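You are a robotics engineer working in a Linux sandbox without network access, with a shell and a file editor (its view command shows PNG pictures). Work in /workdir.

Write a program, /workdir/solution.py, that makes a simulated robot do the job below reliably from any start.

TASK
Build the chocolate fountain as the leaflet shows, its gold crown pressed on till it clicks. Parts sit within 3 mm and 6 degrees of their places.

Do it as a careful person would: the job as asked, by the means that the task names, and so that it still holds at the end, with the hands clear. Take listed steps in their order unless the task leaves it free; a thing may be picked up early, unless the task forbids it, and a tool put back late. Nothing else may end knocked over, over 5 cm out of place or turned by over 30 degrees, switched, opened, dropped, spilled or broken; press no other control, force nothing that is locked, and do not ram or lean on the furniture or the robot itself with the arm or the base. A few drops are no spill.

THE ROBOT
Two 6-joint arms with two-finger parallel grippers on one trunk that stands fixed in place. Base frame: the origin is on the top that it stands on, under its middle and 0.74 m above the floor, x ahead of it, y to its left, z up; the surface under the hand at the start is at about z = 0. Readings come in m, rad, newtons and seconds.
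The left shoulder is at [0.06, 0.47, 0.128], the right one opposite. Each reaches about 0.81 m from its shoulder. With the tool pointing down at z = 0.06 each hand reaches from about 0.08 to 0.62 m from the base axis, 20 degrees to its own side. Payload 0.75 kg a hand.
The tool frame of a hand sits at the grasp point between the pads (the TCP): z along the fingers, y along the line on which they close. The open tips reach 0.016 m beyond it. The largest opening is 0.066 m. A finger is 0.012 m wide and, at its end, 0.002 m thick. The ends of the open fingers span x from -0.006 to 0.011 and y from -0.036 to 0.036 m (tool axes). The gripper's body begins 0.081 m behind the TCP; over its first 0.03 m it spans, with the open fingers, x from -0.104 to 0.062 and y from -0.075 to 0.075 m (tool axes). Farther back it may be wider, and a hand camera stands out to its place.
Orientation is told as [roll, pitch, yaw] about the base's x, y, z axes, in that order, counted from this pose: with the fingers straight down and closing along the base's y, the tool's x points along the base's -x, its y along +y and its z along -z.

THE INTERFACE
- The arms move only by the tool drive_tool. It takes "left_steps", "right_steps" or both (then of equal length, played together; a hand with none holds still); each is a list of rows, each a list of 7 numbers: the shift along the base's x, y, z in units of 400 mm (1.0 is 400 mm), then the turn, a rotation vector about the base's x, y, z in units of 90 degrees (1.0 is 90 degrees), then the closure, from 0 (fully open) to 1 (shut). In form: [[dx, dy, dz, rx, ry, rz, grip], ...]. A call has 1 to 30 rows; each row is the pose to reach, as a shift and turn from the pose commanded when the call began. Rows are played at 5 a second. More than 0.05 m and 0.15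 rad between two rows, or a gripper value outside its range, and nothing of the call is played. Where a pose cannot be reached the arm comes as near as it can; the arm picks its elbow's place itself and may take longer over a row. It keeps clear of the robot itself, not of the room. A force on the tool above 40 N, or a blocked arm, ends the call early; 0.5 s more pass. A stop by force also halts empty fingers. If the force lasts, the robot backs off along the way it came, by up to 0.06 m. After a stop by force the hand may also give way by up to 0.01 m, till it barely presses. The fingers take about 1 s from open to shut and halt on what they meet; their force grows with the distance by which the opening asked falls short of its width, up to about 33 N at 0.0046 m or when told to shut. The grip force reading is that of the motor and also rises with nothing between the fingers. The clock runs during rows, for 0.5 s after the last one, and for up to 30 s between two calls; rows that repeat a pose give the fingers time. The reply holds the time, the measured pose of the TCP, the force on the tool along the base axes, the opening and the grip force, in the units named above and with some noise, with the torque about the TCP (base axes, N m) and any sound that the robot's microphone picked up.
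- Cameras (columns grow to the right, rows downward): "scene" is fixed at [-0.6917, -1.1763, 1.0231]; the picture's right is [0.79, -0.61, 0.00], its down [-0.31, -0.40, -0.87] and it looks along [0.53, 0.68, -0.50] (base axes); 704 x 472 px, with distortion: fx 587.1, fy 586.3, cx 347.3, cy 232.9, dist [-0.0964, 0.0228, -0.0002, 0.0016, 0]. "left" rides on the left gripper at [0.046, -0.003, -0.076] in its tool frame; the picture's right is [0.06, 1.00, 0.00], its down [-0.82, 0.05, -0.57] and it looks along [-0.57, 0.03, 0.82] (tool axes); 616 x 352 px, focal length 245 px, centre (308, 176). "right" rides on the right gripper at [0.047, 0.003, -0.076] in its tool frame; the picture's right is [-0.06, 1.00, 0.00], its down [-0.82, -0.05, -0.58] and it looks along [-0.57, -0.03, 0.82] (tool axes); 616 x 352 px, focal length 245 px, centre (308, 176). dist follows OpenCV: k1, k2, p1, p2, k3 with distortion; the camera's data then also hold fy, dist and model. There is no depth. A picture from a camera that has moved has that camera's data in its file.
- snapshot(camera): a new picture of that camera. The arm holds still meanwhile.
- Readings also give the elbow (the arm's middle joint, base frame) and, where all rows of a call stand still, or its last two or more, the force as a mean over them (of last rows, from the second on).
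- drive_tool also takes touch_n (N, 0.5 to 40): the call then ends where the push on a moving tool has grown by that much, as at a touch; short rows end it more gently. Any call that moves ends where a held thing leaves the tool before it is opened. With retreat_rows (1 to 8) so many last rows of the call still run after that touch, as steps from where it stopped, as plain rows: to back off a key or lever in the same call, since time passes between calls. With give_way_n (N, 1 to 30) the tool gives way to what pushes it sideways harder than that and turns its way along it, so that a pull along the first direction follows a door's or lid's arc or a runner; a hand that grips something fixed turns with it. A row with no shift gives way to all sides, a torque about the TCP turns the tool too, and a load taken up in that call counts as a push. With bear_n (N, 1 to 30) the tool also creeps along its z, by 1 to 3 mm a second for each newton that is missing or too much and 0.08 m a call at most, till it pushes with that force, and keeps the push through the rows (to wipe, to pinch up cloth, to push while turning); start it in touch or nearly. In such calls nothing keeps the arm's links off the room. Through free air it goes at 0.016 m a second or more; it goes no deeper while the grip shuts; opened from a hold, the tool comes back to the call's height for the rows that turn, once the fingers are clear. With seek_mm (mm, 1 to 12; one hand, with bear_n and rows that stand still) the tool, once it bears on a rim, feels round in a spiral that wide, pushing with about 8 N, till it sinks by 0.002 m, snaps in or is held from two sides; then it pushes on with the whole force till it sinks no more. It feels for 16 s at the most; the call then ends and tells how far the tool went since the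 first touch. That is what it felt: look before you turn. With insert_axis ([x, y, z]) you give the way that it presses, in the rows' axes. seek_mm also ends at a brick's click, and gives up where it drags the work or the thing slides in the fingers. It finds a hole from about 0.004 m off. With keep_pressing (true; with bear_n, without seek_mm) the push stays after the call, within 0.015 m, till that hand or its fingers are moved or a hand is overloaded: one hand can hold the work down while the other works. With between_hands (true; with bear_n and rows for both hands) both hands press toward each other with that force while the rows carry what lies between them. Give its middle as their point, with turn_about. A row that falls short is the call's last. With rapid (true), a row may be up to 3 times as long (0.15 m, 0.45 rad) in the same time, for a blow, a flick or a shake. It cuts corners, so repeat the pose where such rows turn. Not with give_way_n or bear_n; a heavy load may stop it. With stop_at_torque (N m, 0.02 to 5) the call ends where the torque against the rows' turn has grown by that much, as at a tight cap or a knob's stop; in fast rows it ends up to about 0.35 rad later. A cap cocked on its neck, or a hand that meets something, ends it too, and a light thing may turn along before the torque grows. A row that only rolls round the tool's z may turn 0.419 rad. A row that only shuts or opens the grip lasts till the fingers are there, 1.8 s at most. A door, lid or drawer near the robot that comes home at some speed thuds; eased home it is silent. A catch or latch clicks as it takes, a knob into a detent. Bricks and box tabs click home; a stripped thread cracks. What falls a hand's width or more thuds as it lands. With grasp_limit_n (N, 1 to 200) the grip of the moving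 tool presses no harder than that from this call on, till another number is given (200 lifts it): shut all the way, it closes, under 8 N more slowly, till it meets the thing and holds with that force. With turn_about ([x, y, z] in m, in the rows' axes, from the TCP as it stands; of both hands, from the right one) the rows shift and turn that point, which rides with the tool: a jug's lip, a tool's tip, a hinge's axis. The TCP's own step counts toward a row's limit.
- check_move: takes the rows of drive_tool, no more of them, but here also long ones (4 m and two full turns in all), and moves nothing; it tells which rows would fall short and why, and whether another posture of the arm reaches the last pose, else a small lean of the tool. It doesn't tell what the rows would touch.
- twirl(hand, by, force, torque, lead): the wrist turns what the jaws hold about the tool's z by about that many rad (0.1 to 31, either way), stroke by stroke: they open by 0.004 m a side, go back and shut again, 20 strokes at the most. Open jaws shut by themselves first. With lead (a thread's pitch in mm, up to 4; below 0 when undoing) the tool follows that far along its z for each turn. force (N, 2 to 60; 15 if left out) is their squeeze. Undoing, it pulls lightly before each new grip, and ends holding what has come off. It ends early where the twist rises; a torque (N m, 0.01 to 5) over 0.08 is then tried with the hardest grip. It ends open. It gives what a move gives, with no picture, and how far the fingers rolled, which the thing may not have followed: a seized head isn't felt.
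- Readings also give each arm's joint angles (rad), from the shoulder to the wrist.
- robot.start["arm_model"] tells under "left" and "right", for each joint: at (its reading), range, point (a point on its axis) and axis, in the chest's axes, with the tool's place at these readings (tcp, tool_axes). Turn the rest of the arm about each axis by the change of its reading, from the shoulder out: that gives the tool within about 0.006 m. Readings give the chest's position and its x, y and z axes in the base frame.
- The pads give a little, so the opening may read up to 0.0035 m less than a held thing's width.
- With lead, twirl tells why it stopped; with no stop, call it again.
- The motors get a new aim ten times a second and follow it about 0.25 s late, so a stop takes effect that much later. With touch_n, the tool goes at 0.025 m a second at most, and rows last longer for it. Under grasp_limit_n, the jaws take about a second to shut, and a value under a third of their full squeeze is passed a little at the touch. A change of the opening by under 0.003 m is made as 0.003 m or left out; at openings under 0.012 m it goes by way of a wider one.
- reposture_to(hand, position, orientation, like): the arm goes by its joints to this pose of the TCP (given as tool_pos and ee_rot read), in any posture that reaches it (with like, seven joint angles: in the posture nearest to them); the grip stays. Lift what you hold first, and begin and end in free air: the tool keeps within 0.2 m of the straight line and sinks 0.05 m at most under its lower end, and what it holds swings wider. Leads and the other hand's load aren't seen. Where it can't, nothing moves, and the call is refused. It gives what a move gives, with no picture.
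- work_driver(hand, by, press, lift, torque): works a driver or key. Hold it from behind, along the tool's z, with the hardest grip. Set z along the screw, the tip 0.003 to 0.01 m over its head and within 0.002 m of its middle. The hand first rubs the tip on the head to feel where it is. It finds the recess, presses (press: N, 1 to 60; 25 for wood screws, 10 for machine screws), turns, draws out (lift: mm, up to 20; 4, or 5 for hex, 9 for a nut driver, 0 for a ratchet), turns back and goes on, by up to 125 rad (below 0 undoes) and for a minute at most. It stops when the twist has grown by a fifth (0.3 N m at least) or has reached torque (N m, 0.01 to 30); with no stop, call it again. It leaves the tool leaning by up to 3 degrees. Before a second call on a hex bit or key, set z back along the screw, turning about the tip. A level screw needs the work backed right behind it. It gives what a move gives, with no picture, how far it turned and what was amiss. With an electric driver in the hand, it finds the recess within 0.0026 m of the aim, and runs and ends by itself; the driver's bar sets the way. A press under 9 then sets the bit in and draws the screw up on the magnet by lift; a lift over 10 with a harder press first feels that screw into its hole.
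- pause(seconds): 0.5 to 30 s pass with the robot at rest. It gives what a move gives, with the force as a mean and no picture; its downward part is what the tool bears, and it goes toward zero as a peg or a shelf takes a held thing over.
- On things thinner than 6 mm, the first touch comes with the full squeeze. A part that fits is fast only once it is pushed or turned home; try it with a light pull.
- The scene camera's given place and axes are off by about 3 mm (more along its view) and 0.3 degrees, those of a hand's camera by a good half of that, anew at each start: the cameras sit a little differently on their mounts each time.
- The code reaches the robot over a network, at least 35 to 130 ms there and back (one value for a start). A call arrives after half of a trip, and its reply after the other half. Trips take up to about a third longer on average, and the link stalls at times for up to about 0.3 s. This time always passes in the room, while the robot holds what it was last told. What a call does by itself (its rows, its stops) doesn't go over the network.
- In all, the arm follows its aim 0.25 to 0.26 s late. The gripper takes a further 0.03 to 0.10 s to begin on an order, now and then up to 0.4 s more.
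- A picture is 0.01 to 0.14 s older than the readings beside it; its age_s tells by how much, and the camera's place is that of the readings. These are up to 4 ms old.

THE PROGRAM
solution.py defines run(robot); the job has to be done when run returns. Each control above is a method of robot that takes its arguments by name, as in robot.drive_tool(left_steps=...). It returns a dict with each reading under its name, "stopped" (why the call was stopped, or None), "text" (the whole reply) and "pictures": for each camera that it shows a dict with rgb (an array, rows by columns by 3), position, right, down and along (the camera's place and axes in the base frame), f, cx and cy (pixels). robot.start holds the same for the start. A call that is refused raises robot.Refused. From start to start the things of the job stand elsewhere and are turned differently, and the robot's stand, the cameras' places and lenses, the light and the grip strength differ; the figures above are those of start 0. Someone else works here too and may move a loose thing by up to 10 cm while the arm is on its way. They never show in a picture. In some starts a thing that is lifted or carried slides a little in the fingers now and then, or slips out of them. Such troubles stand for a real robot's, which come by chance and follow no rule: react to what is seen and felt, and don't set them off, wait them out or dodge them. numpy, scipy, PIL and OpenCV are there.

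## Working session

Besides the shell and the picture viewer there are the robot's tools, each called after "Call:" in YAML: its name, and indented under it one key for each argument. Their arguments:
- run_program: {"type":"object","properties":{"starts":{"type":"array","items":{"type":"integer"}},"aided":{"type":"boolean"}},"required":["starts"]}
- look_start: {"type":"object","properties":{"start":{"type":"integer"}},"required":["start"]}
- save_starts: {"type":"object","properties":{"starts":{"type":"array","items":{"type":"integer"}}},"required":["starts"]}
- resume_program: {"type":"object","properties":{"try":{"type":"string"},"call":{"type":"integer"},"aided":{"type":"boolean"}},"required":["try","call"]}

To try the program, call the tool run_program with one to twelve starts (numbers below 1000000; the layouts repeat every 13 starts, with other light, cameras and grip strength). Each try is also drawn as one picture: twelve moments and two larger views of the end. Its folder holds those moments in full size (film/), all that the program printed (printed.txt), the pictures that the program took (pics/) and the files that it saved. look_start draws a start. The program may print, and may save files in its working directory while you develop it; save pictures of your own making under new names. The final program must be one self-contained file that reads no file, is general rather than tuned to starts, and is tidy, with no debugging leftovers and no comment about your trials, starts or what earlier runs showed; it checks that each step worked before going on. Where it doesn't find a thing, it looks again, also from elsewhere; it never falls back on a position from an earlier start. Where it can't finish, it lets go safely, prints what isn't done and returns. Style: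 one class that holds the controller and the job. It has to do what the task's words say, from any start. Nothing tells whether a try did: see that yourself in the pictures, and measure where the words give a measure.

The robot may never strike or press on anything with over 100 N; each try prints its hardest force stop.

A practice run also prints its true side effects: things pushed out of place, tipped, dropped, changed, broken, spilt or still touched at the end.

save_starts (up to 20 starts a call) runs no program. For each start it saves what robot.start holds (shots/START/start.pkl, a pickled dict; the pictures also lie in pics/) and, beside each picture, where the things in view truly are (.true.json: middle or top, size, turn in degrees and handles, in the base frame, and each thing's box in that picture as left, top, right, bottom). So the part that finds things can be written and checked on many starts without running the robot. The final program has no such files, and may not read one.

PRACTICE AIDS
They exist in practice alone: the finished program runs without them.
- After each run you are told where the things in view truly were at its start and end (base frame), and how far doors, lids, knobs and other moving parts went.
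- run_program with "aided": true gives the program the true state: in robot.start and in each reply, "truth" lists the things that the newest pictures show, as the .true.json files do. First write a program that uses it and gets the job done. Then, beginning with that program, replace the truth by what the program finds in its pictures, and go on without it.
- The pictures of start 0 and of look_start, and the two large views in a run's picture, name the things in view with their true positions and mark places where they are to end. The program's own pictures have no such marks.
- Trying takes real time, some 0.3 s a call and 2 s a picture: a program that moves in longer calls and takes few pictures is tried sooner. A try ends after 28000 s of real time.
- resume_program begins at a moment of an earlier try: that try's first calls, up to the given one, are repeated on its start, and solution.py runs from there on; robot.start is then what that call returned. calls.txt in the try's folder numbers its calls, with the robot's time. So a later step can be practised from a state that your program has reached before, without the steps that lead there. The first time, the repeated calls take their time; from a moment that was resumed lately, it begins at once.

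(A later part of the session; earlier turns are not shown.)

```bash
cd /workdir; wc -l dev/src/*.py; cat dev/src/a_geom.py dev/src/b_shapes.py
```

```text
  226 dev/src/a_geom.py
  168 dev/src/b_shapes.py
  203 dev/src/c_vision.py
   65 dev/src/d_plan.py
  280 dev/src/e_state.py
  206 dev/src/f_move.py
  188 dev/src/g_find.py
  188 dev/src/h_pick.py
  156 dev/src/i_place.py
   82 dev/src/j_job.py
 1762 total
"""Builds the chocolate fountain: basin, auger, column, three tiers, crown and guide go onto the base.

One Kalman filter holds the arms' unknown errors and the poses of all things. It is fed by fitting
the things' outlines to the hand cameras' pictures. One hand carries a part while the other watches.
Lengths are in metres, except in the tables of shapes and grips, which are in millimetres.
"""
import itertools
from contextlib import contextmanager
from types import SimpleNamespace as Record

import cv2
import numpy as np
from scipy.spatial import ConvexHull, cKDTree
from scipy.spatial.transform import Rotation

MM = 1e-3
DEG = np.pi / 180
UP = np.array([0.0, 0.0, 1.0])
FINGERS_DOWN = np.diag([-1.0, 1.0, -1.0])


# ---------------------------------------------------------------- poses (4 x 4, also in batches)

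def about(axis, angle):
    """Rotation about the x (0), y (1) or z (2) axis."""
    angle = np.asarray(angle, float)
    i, j = (axis + 1) % 3, (axis + 2) % 3
    R = np.zeros(angle.shape + (3, 3))
    R[..., axis, axis] = 1
    R[..., i, i] = R[..., j, j] = np.cos(angle)
    R[..., j, i] = np.sin(angle)
    R[..., i, j] = -R[..., j, i]
    return R


def rotation(vector):
    return cv2.Rodrigues(np.array(vector, float))[0]


def rotation_vector(R):
    return Rotation.from_matrix(R).as_rotvec()


def attitude(yaw, tilt):
    """Tool axes with level jaws and the fingers leaning from the vertical by tilt, toward yaw."""
    return about(2, yaw) @ about(1, -np.asarray(tilt)) @ FINGERS_DOWN


def pose(place, R=np.eye(3)):
    place = np.asarray(place, float)
    T = np.zeros(np.broadcast_shapes(place.shape[:-1], R.shape[:-2]) + (4, 4))
    T[..., :3, :3], T[..., :3, 3], T[..., 3, 3] = R, place, 1
    return T


def inverse(T):
    return pose(-T[:3, 3] @ T[:3, :3], T[:3, :3].T)


def carry(T, points):
    return points @ np.swapaxes(T[..., :3, :3], -1, -2) + T[..., None, :3, 3]


def shifted(T, step):
    return pose(T[..., :3, 3] + step, T[..., :3, :3])


def backed(T, distance):
    """Tool poses drawn back along the fingers."""
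    return shifted(T, -distance * T[..., :3, 2])


def motion(twist, centre):
    """The pose change that shifts by twist[:3] and turns by twist[3:] about centre."""
    R = rotation(twist[3:])
    return pose(centre + twist[:3] - R @ centre, R)


def twist_between(start, end, centre):
    change = end @ inverse(start)
    return np.r_[carry(change, centre[None])[0] - centre, rotation_vector(change[:3, :3])]


def twist_basis(centre, axes=np.eye(3)):
    """Columns: the twists about the origin of unit shifts along, and turns about, axes at centre."""
    return np.block([[axes, np.cross(centre, axes.T).T], [np.zeros((3, 3)), axes]])


def tilt_of(T):
    return np.arccos(np.clip(T[2, 2], -1, 1))


def overturned(T):
    return tilt_of(T) > 30 * DEG


def axis_change(before, after):
    """The least pose change that takes one z axis, with its origin, to another."""
    return motion(np.r_[after[:3, 3] - before[:3, 3], np.cross(before[:3, 2], after[:3, 2])], before[:3, 3])


def yaw_of(vector):
    return np.arctan2(vector[..., 1], vector[..., 0])


def wrap(angle, period=2 * np.pi):
    return (angle + period / 2) % period - period / 2


def unit(vectors):
    return vectors / (np.linalg.norm(vectors, axis=-1, keepdims=True) + 1e-12)


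# ---------------------------------------------------------------- the arms

HANDS = ("left", "right")
OTHER = {"left": "right", "right": "left"}
SIDE = {"left": 1, "right": -1}
SHOULDER = {hand: np.array([0.06, 0.47 * SIDE[hand], 0.128]) for hand in HANDS}
UPPER_ARM, FOREARM, WRIST_TO_TOOL = np.array([0.0595, 0.0, 0.3]), 0.3, 0.1998
JOINT_LOW = np.array([-3.054, -1.815, 0.035, -3.054, -1.833, -3.054])
JOINT_HIGH = np.array([3.054, 1.222, 3.107, 3.054, 2.199, 3.054])
LINK_WEIGHTS = (7.8, 7.8, 8.8)
OPENING = 0.066


def chain(hand, q):
    """The tool's pose, and each joint's origin and axis, at the joint angles q."""
    sense = -SIDE[hand]
    turret = about(2, sense * q[..., 0])
    upper = turret @ about(1, q[..., 1])
    fore = upper @ about(1, q[..., 2])
    fork = fore @ about(2, sense * q[..., 3])
    tool = fork @ about(1, q[..., 4]) @ about(2, sense * q[..., 5])
    elbow = SHOULDER[hand] + upper @ UPPER_ARM
    wrist = elbow + FOREARM * fore[..., 2]
    shoulder = np.broadcast_to(SHOULDER[hand], elbow.shape)
    origins = np.stack([shoulder, shoulder, elbow, wrist, wrist, wrist], -2)
    axes = np.stack([sense * turret[..., 2], turret[..., 1], turret[..., 1],
                     sense * fore[..., 2], fork[..., 1], sense * tool[..., 2]], -2)
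    return pose(wrist + WRIST_TO_TOOL * tool[..., 2], tool), origins, axes


def joint_angles(hand, T):
    """Joint angles for tool poses, the wrist always bent to the same side; NaN out of reach."""
    sense, R = -SIDE[hand], T[..., :3, :3]
    wrist = T[..., :3, 3] - WRIST_TO_TOOL * R[..., 2] - SHOULDER[hand]
    upper, crank = np.linalg.norm(UPPER_ARM), np.arctan2(UPPER_ARM[0], UPPER_ARM[2])
    cosine = ((wrist ** 2).sum(-1) - upper ** 2 - FOREARM ** 2) / (2 * upper * FOREARM)
    fold = np.arccos(np.where(np.abs(cosine) < 1, cosine, np.nan))
    heading = np.arctan2(wrist[..., 1], wrist[..., 0])
    lean = (np.arctan2(np.hypot(wrist[..., 0], wrist[..., 1]), wrist[..., 2])
            - np.arctan2(FOREARM * np.sin(fold), upper + FOREARM * cosine) - crank)
    M = np.swapaxes(about(2, heading) @ about(1, lean + fold + crank), -1, -2) @ R
    return np.stack([sense * heading, lean, fold + crank,
                     sense * np.arctan2(M[..., 1, 2], M[..., 0, 2]), np.arccos(np.clip(M[..., 2, 2], -1, 1)),
                     sense * np.arctan2(M[..., 2, 1], -M[..., 2, 0])], -1)


def gravity_torques(hand, q):
    """Torque on joints 1 to 4 from the arm's own weight, and from one newton in the jaws."""
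    tool, origins, axes = chain(hand, q)

    def lever(point):
        return (np.cross(point - origins, -UP) * axes).sum(1)[1:5]

    centres = (origins[1:3].mean(0), origins[2:4].mean(0), tool[:3, 3] - 0.11 * tool[:3, 2])
    borne = ([1, 0, 0, 0], [1, 1, 0, 0], [1, 1, 1, 1])
    own = sum(weight * lever(centre) * by for weight, centre, by in zip(LINK_WEIGHTS, centres, borne))
    return own, lever(tool[:3, 3])


def half_spaces(corners):
    return np.unique(ConvexHull(corners).equations.round(6), axis=0)


def hand_hulls(gap):
    """Convex pieces of a hand, as corners in the tool's frame."""
    tip = [(x, y, 14) for x in (-3, 10) for y in (0, 2)] + [
        (-11, 0, -50), (-26, 27, -50), (23, 0, -50), (23, 27, -50)]
    knee = [(x, y, z) for x, z in ((-11, -50), (30, -51), (15, -66), (17, -81), (-17, -81)) for y in (0, 26)]
    fingers = [(np.array(piece) * MM + [0, gap / 2, 0]) * [1, side, 1]
               for piece in (tip, knee) for side in (1, -1)]
    boxes = (((-30, 30), (-75, 75), (-115, -81)), ((-104, 64), (-28, 28), (-140, -81)),
             ((-40, 40), (-40, 40), (-230, -115)))
    return fingers + [np.array(list(itertools.product(*box))) * MM for box in boxes]


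def finger_balls(gap):
    """Rows of x, y, z and radius in the tool's frame."""
    balls = []
    for t in np.linspace(0, 1, 7):
        radius = 2 + 12 * t
        for x, side in itertools.product((-2 - 10 * t, 9 + 7 * t), (1, -1)):
            balls.append((x, side * (gap / 2 / MM + radius), 13 - 75 * t, radius))
    return np.array(balls) * MM


PALM_BALLS = MM * np.array(
    [(x, y, -96, 15) for x in (-15, 0, 15) for y in np.linspace(-60, 60, 7)]
    + [(x, y, -98, 17) for x in np.linspace(-87, 45, 8) for y in (-14, 14)]
    + [(46, 0, -78, 16), (-78, 0, -125, 28), (-40, 0, -125, 30), (35, 0, -120, 27)]
    + [(0, 0, z, 42) for z in (-130, -165, -200)])


def arm_balls(hand, q, gap):
    """The fingers, the palm, the forearm and the upper arm, each as balls in the arm's frame."""
    tool, origins, _ = chain(hand, q)
    share = np.linspace(0, 1, 7)[:, None]

    def with_radius(centres, radius):
        return np.concatenate([centres, np.broadcast_to(radius, centres.shape[:-1])[..., None]], -1)

    def link(a, b):
        return with_radius(origins[..., a:a + 1, :] * (1 - share) + origins[..., b:b + 1, :] * share, 0.04)

    fingers, palm = (with_radius(carry(tool, b[:, :3]), b[:, 3]) for b in (finger_balls(gap), PALM_BALLS))
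    return fingers, palm, link(2, 3), link(1, 2)


def ball_gap(a, b):
    """The least distance between each set of balls in a and the balls b."""
    gaps = [cKDTree(b[b[:, 3] == radius, :3]).query(a[..., :3])[0] - radius for radius in np.unique(b[:, 3])]
    return (np.min(gaps, axis=0) - a[..., 3]).min(-1)


# ---------------------------------------------------------------- the things

SHARP, ROUND, UNSEEN = 1, 0, -1
FIELD_REACH = 120


def turned(profile, tint=None, probes=(), helix=None, solid=None, clarity=1.0):
    """A turned thing. profile: radius, height and kind of edge, counter-clockwise round its section.

    probes are rings that show the colour tint; solid is the section that hides and blocks, if other;
    clarity tells how well its edges show.
    """
    rows = np.array(profile + profile[:1], float)
    section = rows[:, :2] if solid is None else np.array(solid + solid[:1], float)
    r, z = rows[:, 0] * MM, rows[:, 1] * MM
    normals = unit(np.c_[np.diff(z), -np.diff(r)])
    radius, height = section.max(0)
    field = np.ones((int(height) + 2 * FIELD_REACH, int(radius) + FIELD_REACH), np.uint8)
    cv2.fillPoly(field, [np.round(section + [0, FIELD_REACH]).astype(np.int32)], 0)
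    return Record(r=r, z=z, kind=rows[:, 2], normals=normals, section=section * MM, radius=radius * MM,
                  height=height * MM, tint=tint, probes=np.array(probes) * MM, helix=helix, clarity=clarity,
                  field=cv2.distanceTransform(field, cv2.DIST_L2, cv2.DIST_MASK_PRECISE) * MM)


def tier(radius, height, bore):
    collar, shoulder = bore + 3, height - 11
    dome = [(radius + (collar - radius) * t,
             0.6 + (shoulder - 0.6) * t * (1 + (1 - t) * (1.35 + 0.95 * (1 - 2 * t))), ROUND)
            for t in (0, 0.08, 0.18, 0.3, 0.45, 0.6, 0.8)]
    return turned([(radius - 2, 0, UNSEEN), (radius, 0, SHARP)] + dome + [
        (collar, shoulder, SHARP), (collar, height, SHARP), (bore, height, SHARP), (bore, height - 13.4, SHARP),
        (collar, height - 13.5, UNSEEN), (0.75 * radius, 0.55 * shoulder, UNSEEN)])


SHAPES = {
    "base": turned([(0, 0.5, UNSEEN), (77.8, 0.5, SHARP), (77.9, 12, ROUND), (76.4, 35, ROUND), (72.4, 63.4, ROUND),
                    (69.2, 69.4, ROUND), (62.3, 70, SHARP), (7.9, 70, SHARP), (7.9, 100.4, ROUND),
                    (6.5, 102, UNSEEN), (4.5, 102, UNSEEN), (4.5, 115, UNSEEN), (0, 115, UNSEEN)],
                   "red", [(68, 69)]),
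    "basin": turned([(8.2, 0, UNSEEN), (68.7, 0, SHARP), (89, 31.8, ROUND), (90.9, 32.8, SHARP), (90.9, 35, SHARP),
                     (85.3, 35, SHARP), (69, 6.2, SHARP), (65, 4, UNSEEN), (15.5, 4, SHARP),
                     (15.5, 28.3, ROUND), (13.8, 30, SHARP), (8.2, 30, SHARP)]),
    "holder": turned([(0, 0, UNSEEN), (35.8, 0, SHARP), (35.8, 7.6, SHARP), (8, 7.7, UNSEEN), (8, 20, UNSEEN),
                      (0, 20, UNSEEN)], "dark", [(27, 7.6)]),
    "auger": turned([(0, 0, UNSEEN), (13.6, 0, SHARP), (13.6, 17.5, SHARP), (6.9, 17.6, UNSEEN), (6.9, 120, SHARP),
                     (3, 120, ROUND), (3, 142, ROUND), (1.5, 145, ROUND), (0, 145, UNSEEN)],
                    helix=(13.5 * MM, 14 * MM, 6.75, (115 * MM, 117 * MM)), clarity=0.7,
                    solid=[(0, 0), (13.5, 0), (13.5, 117), (7, 117), (7, 120), (3, 120), (3, 145), (0, 145)]),
    "column": turned([(15.8, 0, UNSEEN), (26.45, 0, SHARP), (26.45, 58, SHARP), (23.95, 58, SHARP),
                      (23.95, 93, SHARP), (21.45, 93, SHARP), (21.45, 125, SHARP), (18.95, 125, SHARP),
                      (18.95, 155, SHARP), (15.8, 155, SHARP)]),
    "large tier": tier(67.4, 34, 24.4),
    "medium tier": tier(54.6, 31, 21.9),
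    "small tier": tier(42.7, 28, 19.4),
    "crown": turned([(19.5, 0, UNSEEN), (23, 0, SHARP), (23, 16, ROUND), (29, 26, SHARP), (26, 26, SHARP),
                     (20, 16, ROUND), (20, 15, SHARP), (16, 15, SHARP), (16, 10, SHARP), (19.5, 10, UNSEEN)],
                    "gold", [(24, 23)], clarity=0.75),
    "guide": turned([(3.4, 0, UNSEEN), (13.8, 0, SHARP), (13.8, 7.8, UNSEEN), (18.5, 7.8, SHARP),
                     (18.5, 10.8, SHARP), (10, 10.8, ROUND), (10, 34, SHARP), (3.4, 34, SHARP)],
                    "dark", [(14, 10.8), (6, 34)], clarity=0.8),
}
LABEL_RADIUS, LABEL_HEIGHTS, LABEL_SPAN = 76.4 * MM, (31 * MM, 36 * MM, 41 * MM), 60
LEAFLET_FACE = np.array([(-96, -210, 0), (-96, 210, 0), (39, 210, 265), (39, -210, 265)]) * MM
LEAFLET_SIDES = np.roll(LEAFLET_FACE, -1, 0) - LEAFLET_FACE
LEAFLET_BORDER = (LEAFLET_FACE + LEAFLET_SIDES * np.linspace(0.02, 0.98, 16)[:, None, None]).reshape(-1, 3)
LEAFLET_HULL = half_spaces(np.vstack([LEAFLET_FACE, LEAFLET_FACE[:2] * [-1, 1, 1]]))
MAST_FOOT = turned([(0, 0, UNSEEN), (55, 0, UNSEEN), (55, 600, UNSEEN), (0, 600, UNSEEN)])
ARM_FOOT = turned([(0, 0, UNSEEN), (105, 0, UNSEEN), (105, 25, UNSEEN), (70, 25, UNSEEN), (70, 150, UNSEEN),
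                   (0, 150, UNSEEN)])
FIXTURES = [(MAST_FOOT, pose([0, 0, 0]))] + [(ARM_FOOT, pose(SHOULDER[hand] * [1, 1, 0])) for hand in HANDS]


def distance_to(shape, T, points):
    """Distance of points from a turned thing at T, cut off at about FIELD_REACH."""
    local = (points - T[:3, 3]) @ T[:3, :3] / MM
    rows, columns = shape.field.shape
    row = np.clip(local[..., 2] + FIELD_REACH + 0.5, 0, rows - 1).astype(int)
    column = np.minimum(np.hypot(local[..., 0], local[..., 1]) + 0.5, columns - 1).astype(int)
    return shape.field[row, column]


def ring(radius, height, angles):
    return np.c_[radius * np.cos(angles), radius * np.sin(angles), np.broadcast_to(height, angles.shape)]


def underside(shape, T):
    """The height of the lowest point of a turned thing at T."""
    return T[2, 3] + (shape.section @ [-np.hypot(T[2, 0], T[2, 1]), T[2, 2]]).min()


def resting(shape, tilt):
    """The pose of a turned thing that rests on the table at a tilt, its middle over the origin."""
    T = pose(np.zeros(3), about(1, tilt))
    return shifted(T, [-T[0, 2] * shape.height / 2, 0, -underside(shape, T)])


def surface_balls(shape):
    """Small balls that cover a turned thing."""
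    corners, angles = shape.section, np.arange(12) * np.pi / 6
    stops = [a + (b - a) * t for a, b in zip(corners, corners[1:])
             for t in np.arange(0, 1, 0.03 / np.linalg.norm(b - a))]
    points = np.vstack([ring(r, z, angles) for r, z in stops])
    return np.c_[points, np.full(len(points), 0.04 * shape.radius)]


def hidden_by_turned(section, points, eye, skin=0.25 * MM, start=1.2 * MM):
    """Which points a turned solid hides from the eye; both are given in its frame."""
    ray = eye - points
    length = np.linalg.norm(ray, axis=1, keepdims=True)
    (x, y, z), (dx, dy, dz) = points.T[..., None], (ray / length).T[..., None]
    step = np.diff(section, axis=0)
    inward = skin * unit(np.c_[-step[:, 1], step[:, 0]])
    (r0, z0), (r1, z1) = (section[:-1] + inward).T, (section[1:] + inward).T
    flat = np.abs(z1 - z0) < 1e-6
    with np.errstate(all="ignore"):
        t = (z0 - z) / dz
        r = np.hypot(x + t * dx, y + t * dy)
        hit = flat & (t > start) & (t < length) & (np.abs(r - (r0 + r1) / 2) < np.abs(r1 - r0) / 2 - skin)
        slope = (r1 - r0) / (z1 - z0)
        here = r0 + slope * (z - z0)
        a, b = dx * dx + dy * dy - (slope * dz) ** 2, x * dx + y * dy - here * slope * dz
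        root = np.sqrt(b * b - a * (x * x + y * y - here * here))
        for t in ((root - b) / a, (-root - b) / a):
            hit |= ~flat & (t > start) & (t < length) & ((z + t * dz - z0) * (z + t * dz - z1) < 0)
    return hit.any(1)


def hidden_by_hull(planes, points):
    """Which points a convex solid hides from an eye at the origin."""
    along = points @ planes[:, :3].T
    with np.errstate(all="ignore"):
        t = -planes[:, 3] / along
    return np.where(along < 0, t, 0).max(1).clip(0) < np.where(along > 0, t, 1).min(1).clip(None, 1)


def outline(shape, eye, spacing):
    """Points and tangents of the edges that a turned thing shows to the eye, all in its frame."""
    r, z, (nr, nz) = shape.r, shape.z, shape.normals.T
    away, bearing = np.hypot(eye[0], eye[1]), np.arctan2(eye[1], eye[0])
    points, tangents = [], []
    for i in range(len(nr)):
        if r[i] > 0 and shape.kind[i] != UNSEEN:
            angles = np.linspace(0, 2 * np.pi, max(12, int(2 * np.pi * r[i] / spacing)), endpoint=False)
            before, after = (nr[j] * (away * np.cos(angles - bearing) - r[i]) + nz[j] * (eye[2] - z[i]) > 0
                             for j in (i - 1, i))
            angles = angles[before | after if shape.kind[i] == SHARP else before ^ after]
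            points.append(ring(r[i], z[i], angles))
            tangents.append(ring(1, 0, angles + np.pi / 2))
        if nr[i] > 0.05 and max(shape.kind[i:i + 2]) != UNSEEN:
            cosine = (nr[i] * r[i] - nz[i] * (eye[2] - z[i])) / (nr[i] * away + 1e-12)
            if abs(cosine) < 1:
                count = max(1, int(np.hypot(r[i + 1] - r[i], z[i + 1] - z[i]) / spacing))
                t = np.tile((np.arange(count) + 0.5) / count, 2)
                angles = bearing + np.repeat([1, -1], count) * np.arccos(cosine)
                points.append(ring(r[i] + (r[i + 1] - r[i]) * t, z[i] + (z[i + 1] - z[i]) * t, angles))
                tangents.append(ring(-nz[i], nr[i], angles))
    if shape.helix:
        radius, pitch, turns, tops = shape.helix
        angles = -np.arange(0, 2 * np.pi * turns, spacing / radius)
        angles = angles[away * np.cos(angles - bearing) > radius]
        for top in tops:
            points.append(ring(radius, top + pitch * angles / (2 * np.pi), angles))
            tangents.append(unit(ring(radius, pitch / (2 * np.pi), angles + np.pi / 2)))
    points, tangents = np.vstack(points), np.vstack(tangents)
    seen = ~hidden_by_turned(np.c_[r, z], points, eye)
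    return points[seen], tangents[seen]
```

```bash
cd /workdir; cat dev/src/d_plan.py dev/src/e_state.py
```

```text
# ---------------------------------------------------------------- the workplace and the steps

TABLE = ((0.03, 0.74), (-0.68, 0.56))
CLUTTER_HEIGHT, TALLEST_THING = 0.09, 0.18
SHOULDER_GIVE = 0.0036
REST = (20, 0.22, 0.33, 10)
SURVEY = ((70, 0.22, 0.31, -10), (70, 0.14, 0.31, 0), (-10, 0.14, 0.31, 0), (0, 0.26, 0.31, -10),
          (40, 0.22, 0.31, -10), (30, 0.34, 0.31, 0), (20, 0.38, 0.31, 20), (40, 0.42, 0.31, 0))
SURVEY_TURNS = (0, 10, -10)
CALIBRATION = ((0, 50), (35, 45), (-35, 45), (0, 35))
SEARCH = ((0, 60), (45, 55), (-45, 55))
SIDE_VIEWS = ((0, 30), (40, 30), (-40, 30))
SIGHT_OFF_FINGERS = 0.2
APPROACH, CLOSING_IN, LIFT, LOAD_SWAY = (0.09, 0.045, 0.018), (0.008, 0.003, 0.0), 0.06, 20 * DEG
PRESS_GAP, PRESS_STEP, PRESS_LIMIT = 34 * MM, 6 * MM, 38
EMPTY_GAP, SPARE_GAP = 3 * MM, 26 * MM
HANDY_REACH = 0.36
SEATED = np.array([4, 4, 2.5]) * MM
ATTEMPTS, TRIES_PER_HOLD = 10, 3
AUGER_TURNS = (10 * DEG, 50 * DEG, 30 * DEG)
FINGER_CORNER, PAD_WIDTH = np.array([10, 0, 15]) * MM, 13 * MM
ALL_YAWS, RESCUE_TILTS = np.arange(0, 360, 7.5) * DEG, np.arange(60, 226, 15) * DEG
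MEETING_PLACES = (0.22, -0.12, 0.28), (0.42, 0.12, 0.4)


def part(tilts, gates, **lengths):
    return Record(tilts=np.array(tilts) * DEG, gates=[(onto, mm * MM) for onto, mm in gates.items()],
                  **{key: mm * MM for key, mm in lengths.items()})


def rescue(width, along, depth, off=0, cant=0):
    return Record(width=width * MM, along=along * MM, depth=depth * MM, off=off * MM, cant=cant * DEG)


# In the leaflet's order. A part is gripped where it is width thick, the fingers leaning by one of tilts,
# their lowest corner tip above its foot and their ends depth beyond its axis. Its hole's mouth lies mouth
# above its foot, and its foot ends seat above the table. On the way down, the mouth meets a close fit on
# each thing named in gates, so far above the seat.
PARTS = {
    "basin": part((30, 35, 40), {"base": 32}, width=31, tip=11, depth=17, mouth=0, seat=70),
    "auger": part((35, 42, 49), {"base": 13}, width=26, tip=75, depth=16, mouth=0, seat=102),
    "column": part((54, 58, 62, 66), {"auger": 146, "basin": 26}, width=48, tip=64, depth=16, mouth=0, seat=74),
    "large tier": part((46, 50, 54), {"column": 35}, width=55, tip=24, depth=10, mouth=20, seat=112),
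    "medium tier": part((46, 50, 54), {"column": 32}, width=50, tip=21, depth=10, mouth=17, seat=150),
    "small tier": part((42, 46, 50, 54), {"column": 30}, width=45, tip=18, depth=10, mouth=14, seat=185),
    "crown": part((42, 46, 50, 54), {"column": 9}, width=58, tip=14, depth=14, mouth=0, seat=220),
    "guide": part((0, 15, 30, 42, 50), {"auger": 21, "column": 8}, width=20, tip=20, depth=11, mouth=0, seat=226),
}

# The tilts at which a fallen part may rest on the table or lean on another one.
FALLS = {"basin": (15,), "auger": (90,), "column": (94,), "large tier": (15, 165, 180), "medium tier": (15, 165, 180),
         "small tier": (15, 165, 180), "crown": (77, 180), "guide": (59, 110, 180)}

# An overturned part is lifted where it is width thick, along from its foot and off its axis,
# the fingers canted like its wall and their ends depth beyond that point.
RESCUES = {
    "auger": [rescue(26, along, 8) for along in (12, 40, 108)],
    "column": [rescue(53, 25, 14), rescue(38, 140, 12)],
    "large tier": [rescue(2, 7, 5, off=62, cant=33)],
    "medium tier": [rescue(2, 7, 5, off=49.5, cant=29)],
    "small tier": [rescue(2, 7, 5, off=38.5, cant=24)],
    "crown": [rescue(46, 6, 8)],
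    "guide": [rescue(37, 9, 7)],
}

# ---------------------------------------------------------------- the controller and the job

ARM_ERRORS = {
    "offset": np.array([0.9, 0.9, 0.9, 3.5, 3.5, 3.5]) * DEG,
    "sag": np.array([0.001, 0.003, 0.008, 0.008]),
    "stand": np.array([5 * MM] * 3 + [0.3 * DEG] * 2),
    "mount": np.array([1.5 * MM] * 3 + [0.2 * DEG] * 3),
    "drift": np.array([0.4 * MM] * 3 + [0.08 * DEG] * 3),
    "load": np.zeros(4),
}
READING_NOISE = np.array([0.12 * MM] * 3 + [0.03 * DEG] * 3)
SURE_FIT, GOOD_FIT, FAINT_FIT = 0.55, 0.4, 0.3
SURE_FIND, FAINT_FIND, LEAFLET_SUPPORT = 0.66, 0.5, 0.06


def spread(level, height, tilt, yaw=0.0):
    """Standard deviations of a pose, from millimetres and degrees."""
    return np.array([level * MM, level * MM, height * MM, tilt * DEG, tilt * DEG, yaw * DEG])


ON_TABLE, LYING, ON_PEG, ON_TOWER = spread(2.5, 0.1, 0.1), spread(3, 4, 4), spread(0.5, 0.5, 1), spread(1.5, 4, 3)
IN_HAND = np.array([1 * MM] * 3 + [1 * DEG] * 3)
CREEP = np.array([0.35 * MM, 0.05 * MM, 0.35 * MM, 0.2 * DEG, 0.5 * DEG, 0.2 * DEG])
SLIP = np.array([4 * MM, 0.3 * MM, 4 * MM, 0.4 * DEG, 5 * DEG, 0.4 * DEG])
SLIDES, SWINGS = np.arange(8, 41, 8) * MM, np.array([-28, -14, 14, 28]) * DEG


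class FountainBuilder:
    """Estimates where everything is, moves the two arms and does the steps of the leaflet."""

    def __init__(self, robot):
        self.robot = robot
        self.slots, deviations = {}, []
        blocks = [((hand, kind), sigma) for hand in HANDS for kind, sigma in ARM_ERRORS.items()]
        for key, sigma in blocks + [(name, np.zeros(6)) for name in SHAPES]:
            self.slots[key] = slice(len(deviations), len(deviations) + len(sigma))
            deviations += list(sigma)
        self.x, self.P = np.zeros(len(deviations)), np.diag(np.square(deviations))
        self.things, self.leaflet, self.tower, self.floor = {}, None, ["base"], TALLEST_THING
        self.motors, self.gap, self.mount = {}, {}, {}
        self.clicked, self.base_seen = False, True
        self.tries_left, self.origin, self.width = 0, np.eye(4), 0
        self.troubles, self.survey_turns = (RuntimeError, robot.Refused), itertools.cycle(SURVEY_TURNS)
        self.grip = dict.fromkeys(HANDS, 0.0)
        self.take(robot.start)
        for hand in HANDS:
            picture = robot.start["pictures"][hand]
            axes = Rotation.from_matrix(np.array([picture[k] for k in ("right", "down", "along")]).T)
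            self.mount[hand] = inverse(chain(hand, self.motors[hand])[0]) @ pose(picture["position"], axes.as_matrix())

    # ------------------------------------------------------------ what is known

    def take(self, reply):
        """Takes over the readings of a reply."""
        self.reply, motors = self.listen(reply), {}
        for hand in HANDS:
            coarse = np.delete(np.array(reply[hand + "_joint angles"], float), 2)
            R = Rotation.from_euler("xyz", reply[hand + "_ee_rot"]).as_matrix() @ FINGERS_DOWN
            fine = joint_angles(hand, pose(reply[hand + "_tool_pos"], R))
            motors[hand] = fine if np.abs(fine - coarse).max() < 0.02 else coarse
        self.assume(motors, {hand: reply[hand + "_finger_gap"] for hand in HANDS})
        return reply

    def listen(self, reply):
        heard = [line for line in reply.get("text", "").splitlines() if line.startswith("heard")]
        self.clicked |= any("snap" in line or "click" in line for line in heard)
        return reply

    def assume(self, motors, gap):
        """Puts the arms' model into a posture. The error that the model leaves fades with the way gone."""
        for hand, before in self.motors.items():
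            way = np.abs(motors[hand] - before) @ [0.5, 0.5, 0.4, 0.1, 0.2, 0.05]
            if way > 0:
                kept, slot = np.exp(-way / 0.3), self.slots[hand, "drift"]
                self.x[slot] *= kept
                self.P[slot] *= kept
                self.P[:, slot] *= kept
                self.P[slot, slot] += np.diag((1 - kept ** 2) * ARM_ERRORS["drift"] ** 2 + READING_NOISE ** 2)
        self.motors, self.gap = motors, gap

    @contextmanager
    def as_in(self, view):
        """Puts the arms' model back to where a picture was taken, for the time being."""
        now = self.motors, self.gap
        self.assume(view.motors, view.gap)
        yield
        self.assume(*now)

    def error(self, hand, kind):
        return self.x[self.slots[hand, kind]]

    def reset(self, key, root):
        """Forgets some errors; root is a square root of their new covariance."""
        slot = self.slots[key]
        self.x[slot] = self.P[slot] = self.P[:, slot] = 0
        self.P[slot, slot] = root @ root.T

    def loosen(self, key, sigma):
        """Adds doubt about a thing's pose; a held thing turns about the grasp point."""
        thing = self.things[key]
        basis = twist_basis(-thing.pose[:3, 3] * (thing.parent in HANDS)) * sigma
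        self.P[self.slots[key], self.slots[key]] += basis @ basis.T

    def play(self, hand, q):
        """By how much the links stand off the motors' angles."""
        own, load = gravity_torques(hand, q)
        return self.error(hand, "offset") + np.r_[0, self.error(hand, "sag") * own + self.error(hand, "load") * load, 0]

    def joints(self, hand):
        return self.motors[hand] + self.play(hand, self.motors[hand])

    def stand(self, hand):
        return motion(np.r_[self.error(hand, "stand"), 0], SHOULDER[hand])

    def frame(self, name):
        """The pose of a tool or a thing, and its twist about the origin per unit of each error."""
        J = np.zeros((6, len(self.x)))
        if name is None:
            return np.eye(4), J
        if name in HANDS:
            T, origins, axes = chain(name, self.joints(name))
            T, hinges = self.stand(name) @ T, np.c_[np.cross(origins, axes), axes].T
            own, load = gravity_torques(name, self.motors[name])
            columns = {"offset": hinges, "sag": hinges[:, 1:5] * own, "load": hinges[:, 1:5] * load,
                       "stand": twist_basis(SHOULDER[name])[:, :5], "drift": twist_basis(T[:3, 3])}
            for kind, block in columns.items():
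                J[:, self.slots[name, kind]] = block
            return motion(self.error(name, "drift"), T[:3, 3]) @ T, J
        return self.attached(self.things[name].parent, self.things[name].pose, name)

    def attached(self, parent, local, key):
        T, J = self.frame(parent)
        placed = T @ motion(self.x[self.slots[key]], local[:3, 3]) @ local
        J[:, self.slots[key]] = twist_basis(placed[:3, 3], T[:3, :3])
        return placed, J

    def camera(self, hand):
        return self.attached(hand, self.mount[hand], (hand, "mount"))

    def where(self, name):
        return self.frame(name)[0]

    def put(self, name, parent, T, sigma):
        """From now on a thing rides on parent (None: the table); sigma is in its own axes."""
        local = inverse(self.where(parent)) @ T
        self.things[name] = Record(parent=parent, pose=local)
        self.reset(name, twist_basis(np.zeros(3), local[:3, :3]) * sigma)

    # ------------------------------------------------------------ seeing

    def look(self, hand):
        view = develop(self.listen(self.robot.snapshot(camera=hand))["pictures"][hand])
        view.hand, view.place, view.motors, view.gap = hand, self.where(hand)[:3, 3], self.motors, self.gap
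        return view

    def hand_shadows(self, hand, to_camera):
        """The hands' convex pieces in the camera's frame, a little enlarged."""
        hulls = []
        for owner in HANDS:
            T, own = to_camera @ self.where(owner), owner == hand
            for corners in hand_hulls(self.gap[owner])[:4 if own else None]:
                hulls.append(half_spaces(carry(T, corners)) - [0, 0, 0, (1.2 if own else 2.5) * MM])
        return hulls

    def edges_in_view(self, view, names, change=np.eye(4)):
        """The points and tangents of those edges that nothing known would hide after a change of the things' pose."""
        to_camera = inverse(self.camera(view.hand)[0])
        poses = {name: to_camera @ self.where(name) for name in self.things}
        hulls, points, tangents = self.hand_shadows(view.hand, to_camera), [], []
        for name in names:
            T = change @ poses[name]
            eye = inverse(T)[:3, 3]
            spacing = 2.5 * np.linalg.norm(eye - UP * SHAPES[name].height / 2) / view.f
            local, along = outline(SHAPES[name], eye, spacing)
            placed = carry(T, local)
            seen = in_picture(view, placed)
            for planes in hulls:
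                seen[seen] = ~hidden_by_hull(planes, placed[seen])
            for other in poses.keys() - {name}:
                back = inverse(change @ poses[other] if other in names else poses[other])
                seen[seen] = ~hidden_by_turned(SHAPES[other].section, carry(back, placed[seen]), back[:3, 3], -0.3 * MM)
            points.append(carry(poses[name], local[seen]))
            tangents.append(along[seen] @ poses[name][:3, :3].T)
        return np.vstack(points), np.vstack(tangents)

    def in_camera(self, hand, name, centre):
        """A thing's pose in a camera's frame, and its twist about centre per unit of each error."""
        (camera, J_camera), (T, J) = self.camera(hand), self.frame(name)
        basis = twist_basis(carry(camera, centre[None])[0], camera[:3, :3])
        return inverse(camera) @ T, np.linalg.solve(basis, J - J_camera)

    def measure(self, view, name, least=GOOD_FIT):
        """Fits a thing to a picture and learns from a good fit; tells whether it was one."""
        with self.as_in(view):
            fit = self.fit(view, name)
            good = fit.score >= least * SHAPES[name].clarity
            if good:
                self.learn(view.hand, name, fit)
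        return good

    def follow(self, view, name, sigma, least=GOOD_FIT, moves=()):
        """Like measure, for a thing that may have been moved by about sigma, or by that much more than one of moves."""
        with self.as_in(view):
            thing, before = self.things[name], self.P.copy()
            start, options = thing.pose, [(self.fit(view, name), 0, thing.pose, before)]
            self.loosen(name, sigma)
            for move, cost in [(np.eye(4), 0.04)] + [(move, 0.1) for move in moves]:
                thing.pose = move @ start
                options.append((self.fit(view, name), cost, thing.pose, self.P))
            fit, _, thing.pose, self.P = max(options, key=lambda option: option[0].score - option[1])
            good = fit.score >= least * SHAPES[name].clarity
            if good:
                self.learn(view.hand, name, fit)
            else:
                thing.pose, self.P = start, before
        return good

    def near(self, views, name):
        """The views that were taken near a thing."""
        return [view for view in views if np.linalg.norm(self.where(name)[:3, 3] - view.place) < 0.45]

    def scores(self, views, name):
        """How well a thing fits each of the near views in which it should show."""
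        scores = []
        for view in self.near(views, name):
            with self.as_in(view):
                scores.append(self.fit(view, name).score)
        return [score for score in scores if score]

    def confirm(self, views, name):
        """Learns from the near views that show a thing well; tells whether there was one."""
        return sum(self.measure(view, name) for view in self.near(views, name)) > 0

    def guess(self, views, name, parent, poses, sigma):
        """Puts a thing at that one of the poses on which two views agree best; tells whether it is sure."""
        def agreement(T):
            self.put(name, parent, T, sigma)
            return min(sorted(self.scores(views, name) + [0])[-min(2, len(views)):])

        if SHAPES[name].helix:
            poses = [T @ pose(np.zeros(3), about(2, yaw)) for T in poses for yaw in np.arange(0, 360, 30) * DEG]
            sigma = sigma + spread(0, 0, 0, 15)
        return agreement(max(poses, key=agreement)) >= SURE_FIT * SHAPES[name].clarity

    def fit(self, view, name):
        """The likeliest pose of a thing in a picture; the base stands for all that is built on it."""
        names = self.tower if name == "base" else [name]
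        points, tangents = self.edges_in_view(view, names)
        if len(points) < 25:
            return Record(score=0)
        centre = points.mean(0)
        start, J = self.in_camera(view.hand, name, centre)
        size, away = np.linalg.norm(points - centre, axis=1).mean(), np.linalg.norm(centre)
        pixel, sight = away / view.f, np.r_[centre / away, 0, 0, 0]
        noise = (np.diag([(0.1 * MM) ** 2 + (0.15 * pixel) ** 2] * 3 + [(0.3 * pixel / size) ** 2] * 3)
                 + np.outer(sight, sight) * (0.25 * pixel * away / size) ** 2)
        doubt = J @ self.P @ J.T + noise
        prior = np.linalg.inv(1.5 * doubt)
        fits = [refine(view, points, tangents, centre, prior, twist, (3, 3, 2, 1.5))
                for twist in likely_twists(view, points[::2], tangents[::2], centre, doubt)]
        best = max(fits, key=lambda fit: fit.score)
        change = motion(best.twist, centre)
        if np.linalg.norm(carry(change, points) - points, axis=1).max() > 6 * pixel:
            edges = self.edges_in_view(view, names, change)
            if len(edges[0]) > 0.6 * len(points):
                best = refine(view, *edges, centre, prior, best.twist, (4, 3, 3, 2, 1.5))
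        best.centre, best.noise, best.pose = centre, noise, motion(best.twist, centre) @ start
        best.pull = prior @ best.twist
        return best

    def learn(self, hand, name, fit):
        """The iterated Kalman update by a fitted pose."""
        before, H = self.x.copy(), fit.information
        for _ in range(3):
            T, J = self.in_camera(hand, name, fit.centre)
            gain = self.P @ J.T @ np.linalg.inv(np.eye(6) + H @ (J @ self.P @ J.T + fit.noise))
            self.x = before + gain @ (H @ (twist_between(T, fit.pose, fit.centre) + J @ (self.x - before)) + fit.pull)
        self.P = self.P - gain @ H @ J @ self.P
        self.P = (self.P + self.P.T) / 2
```

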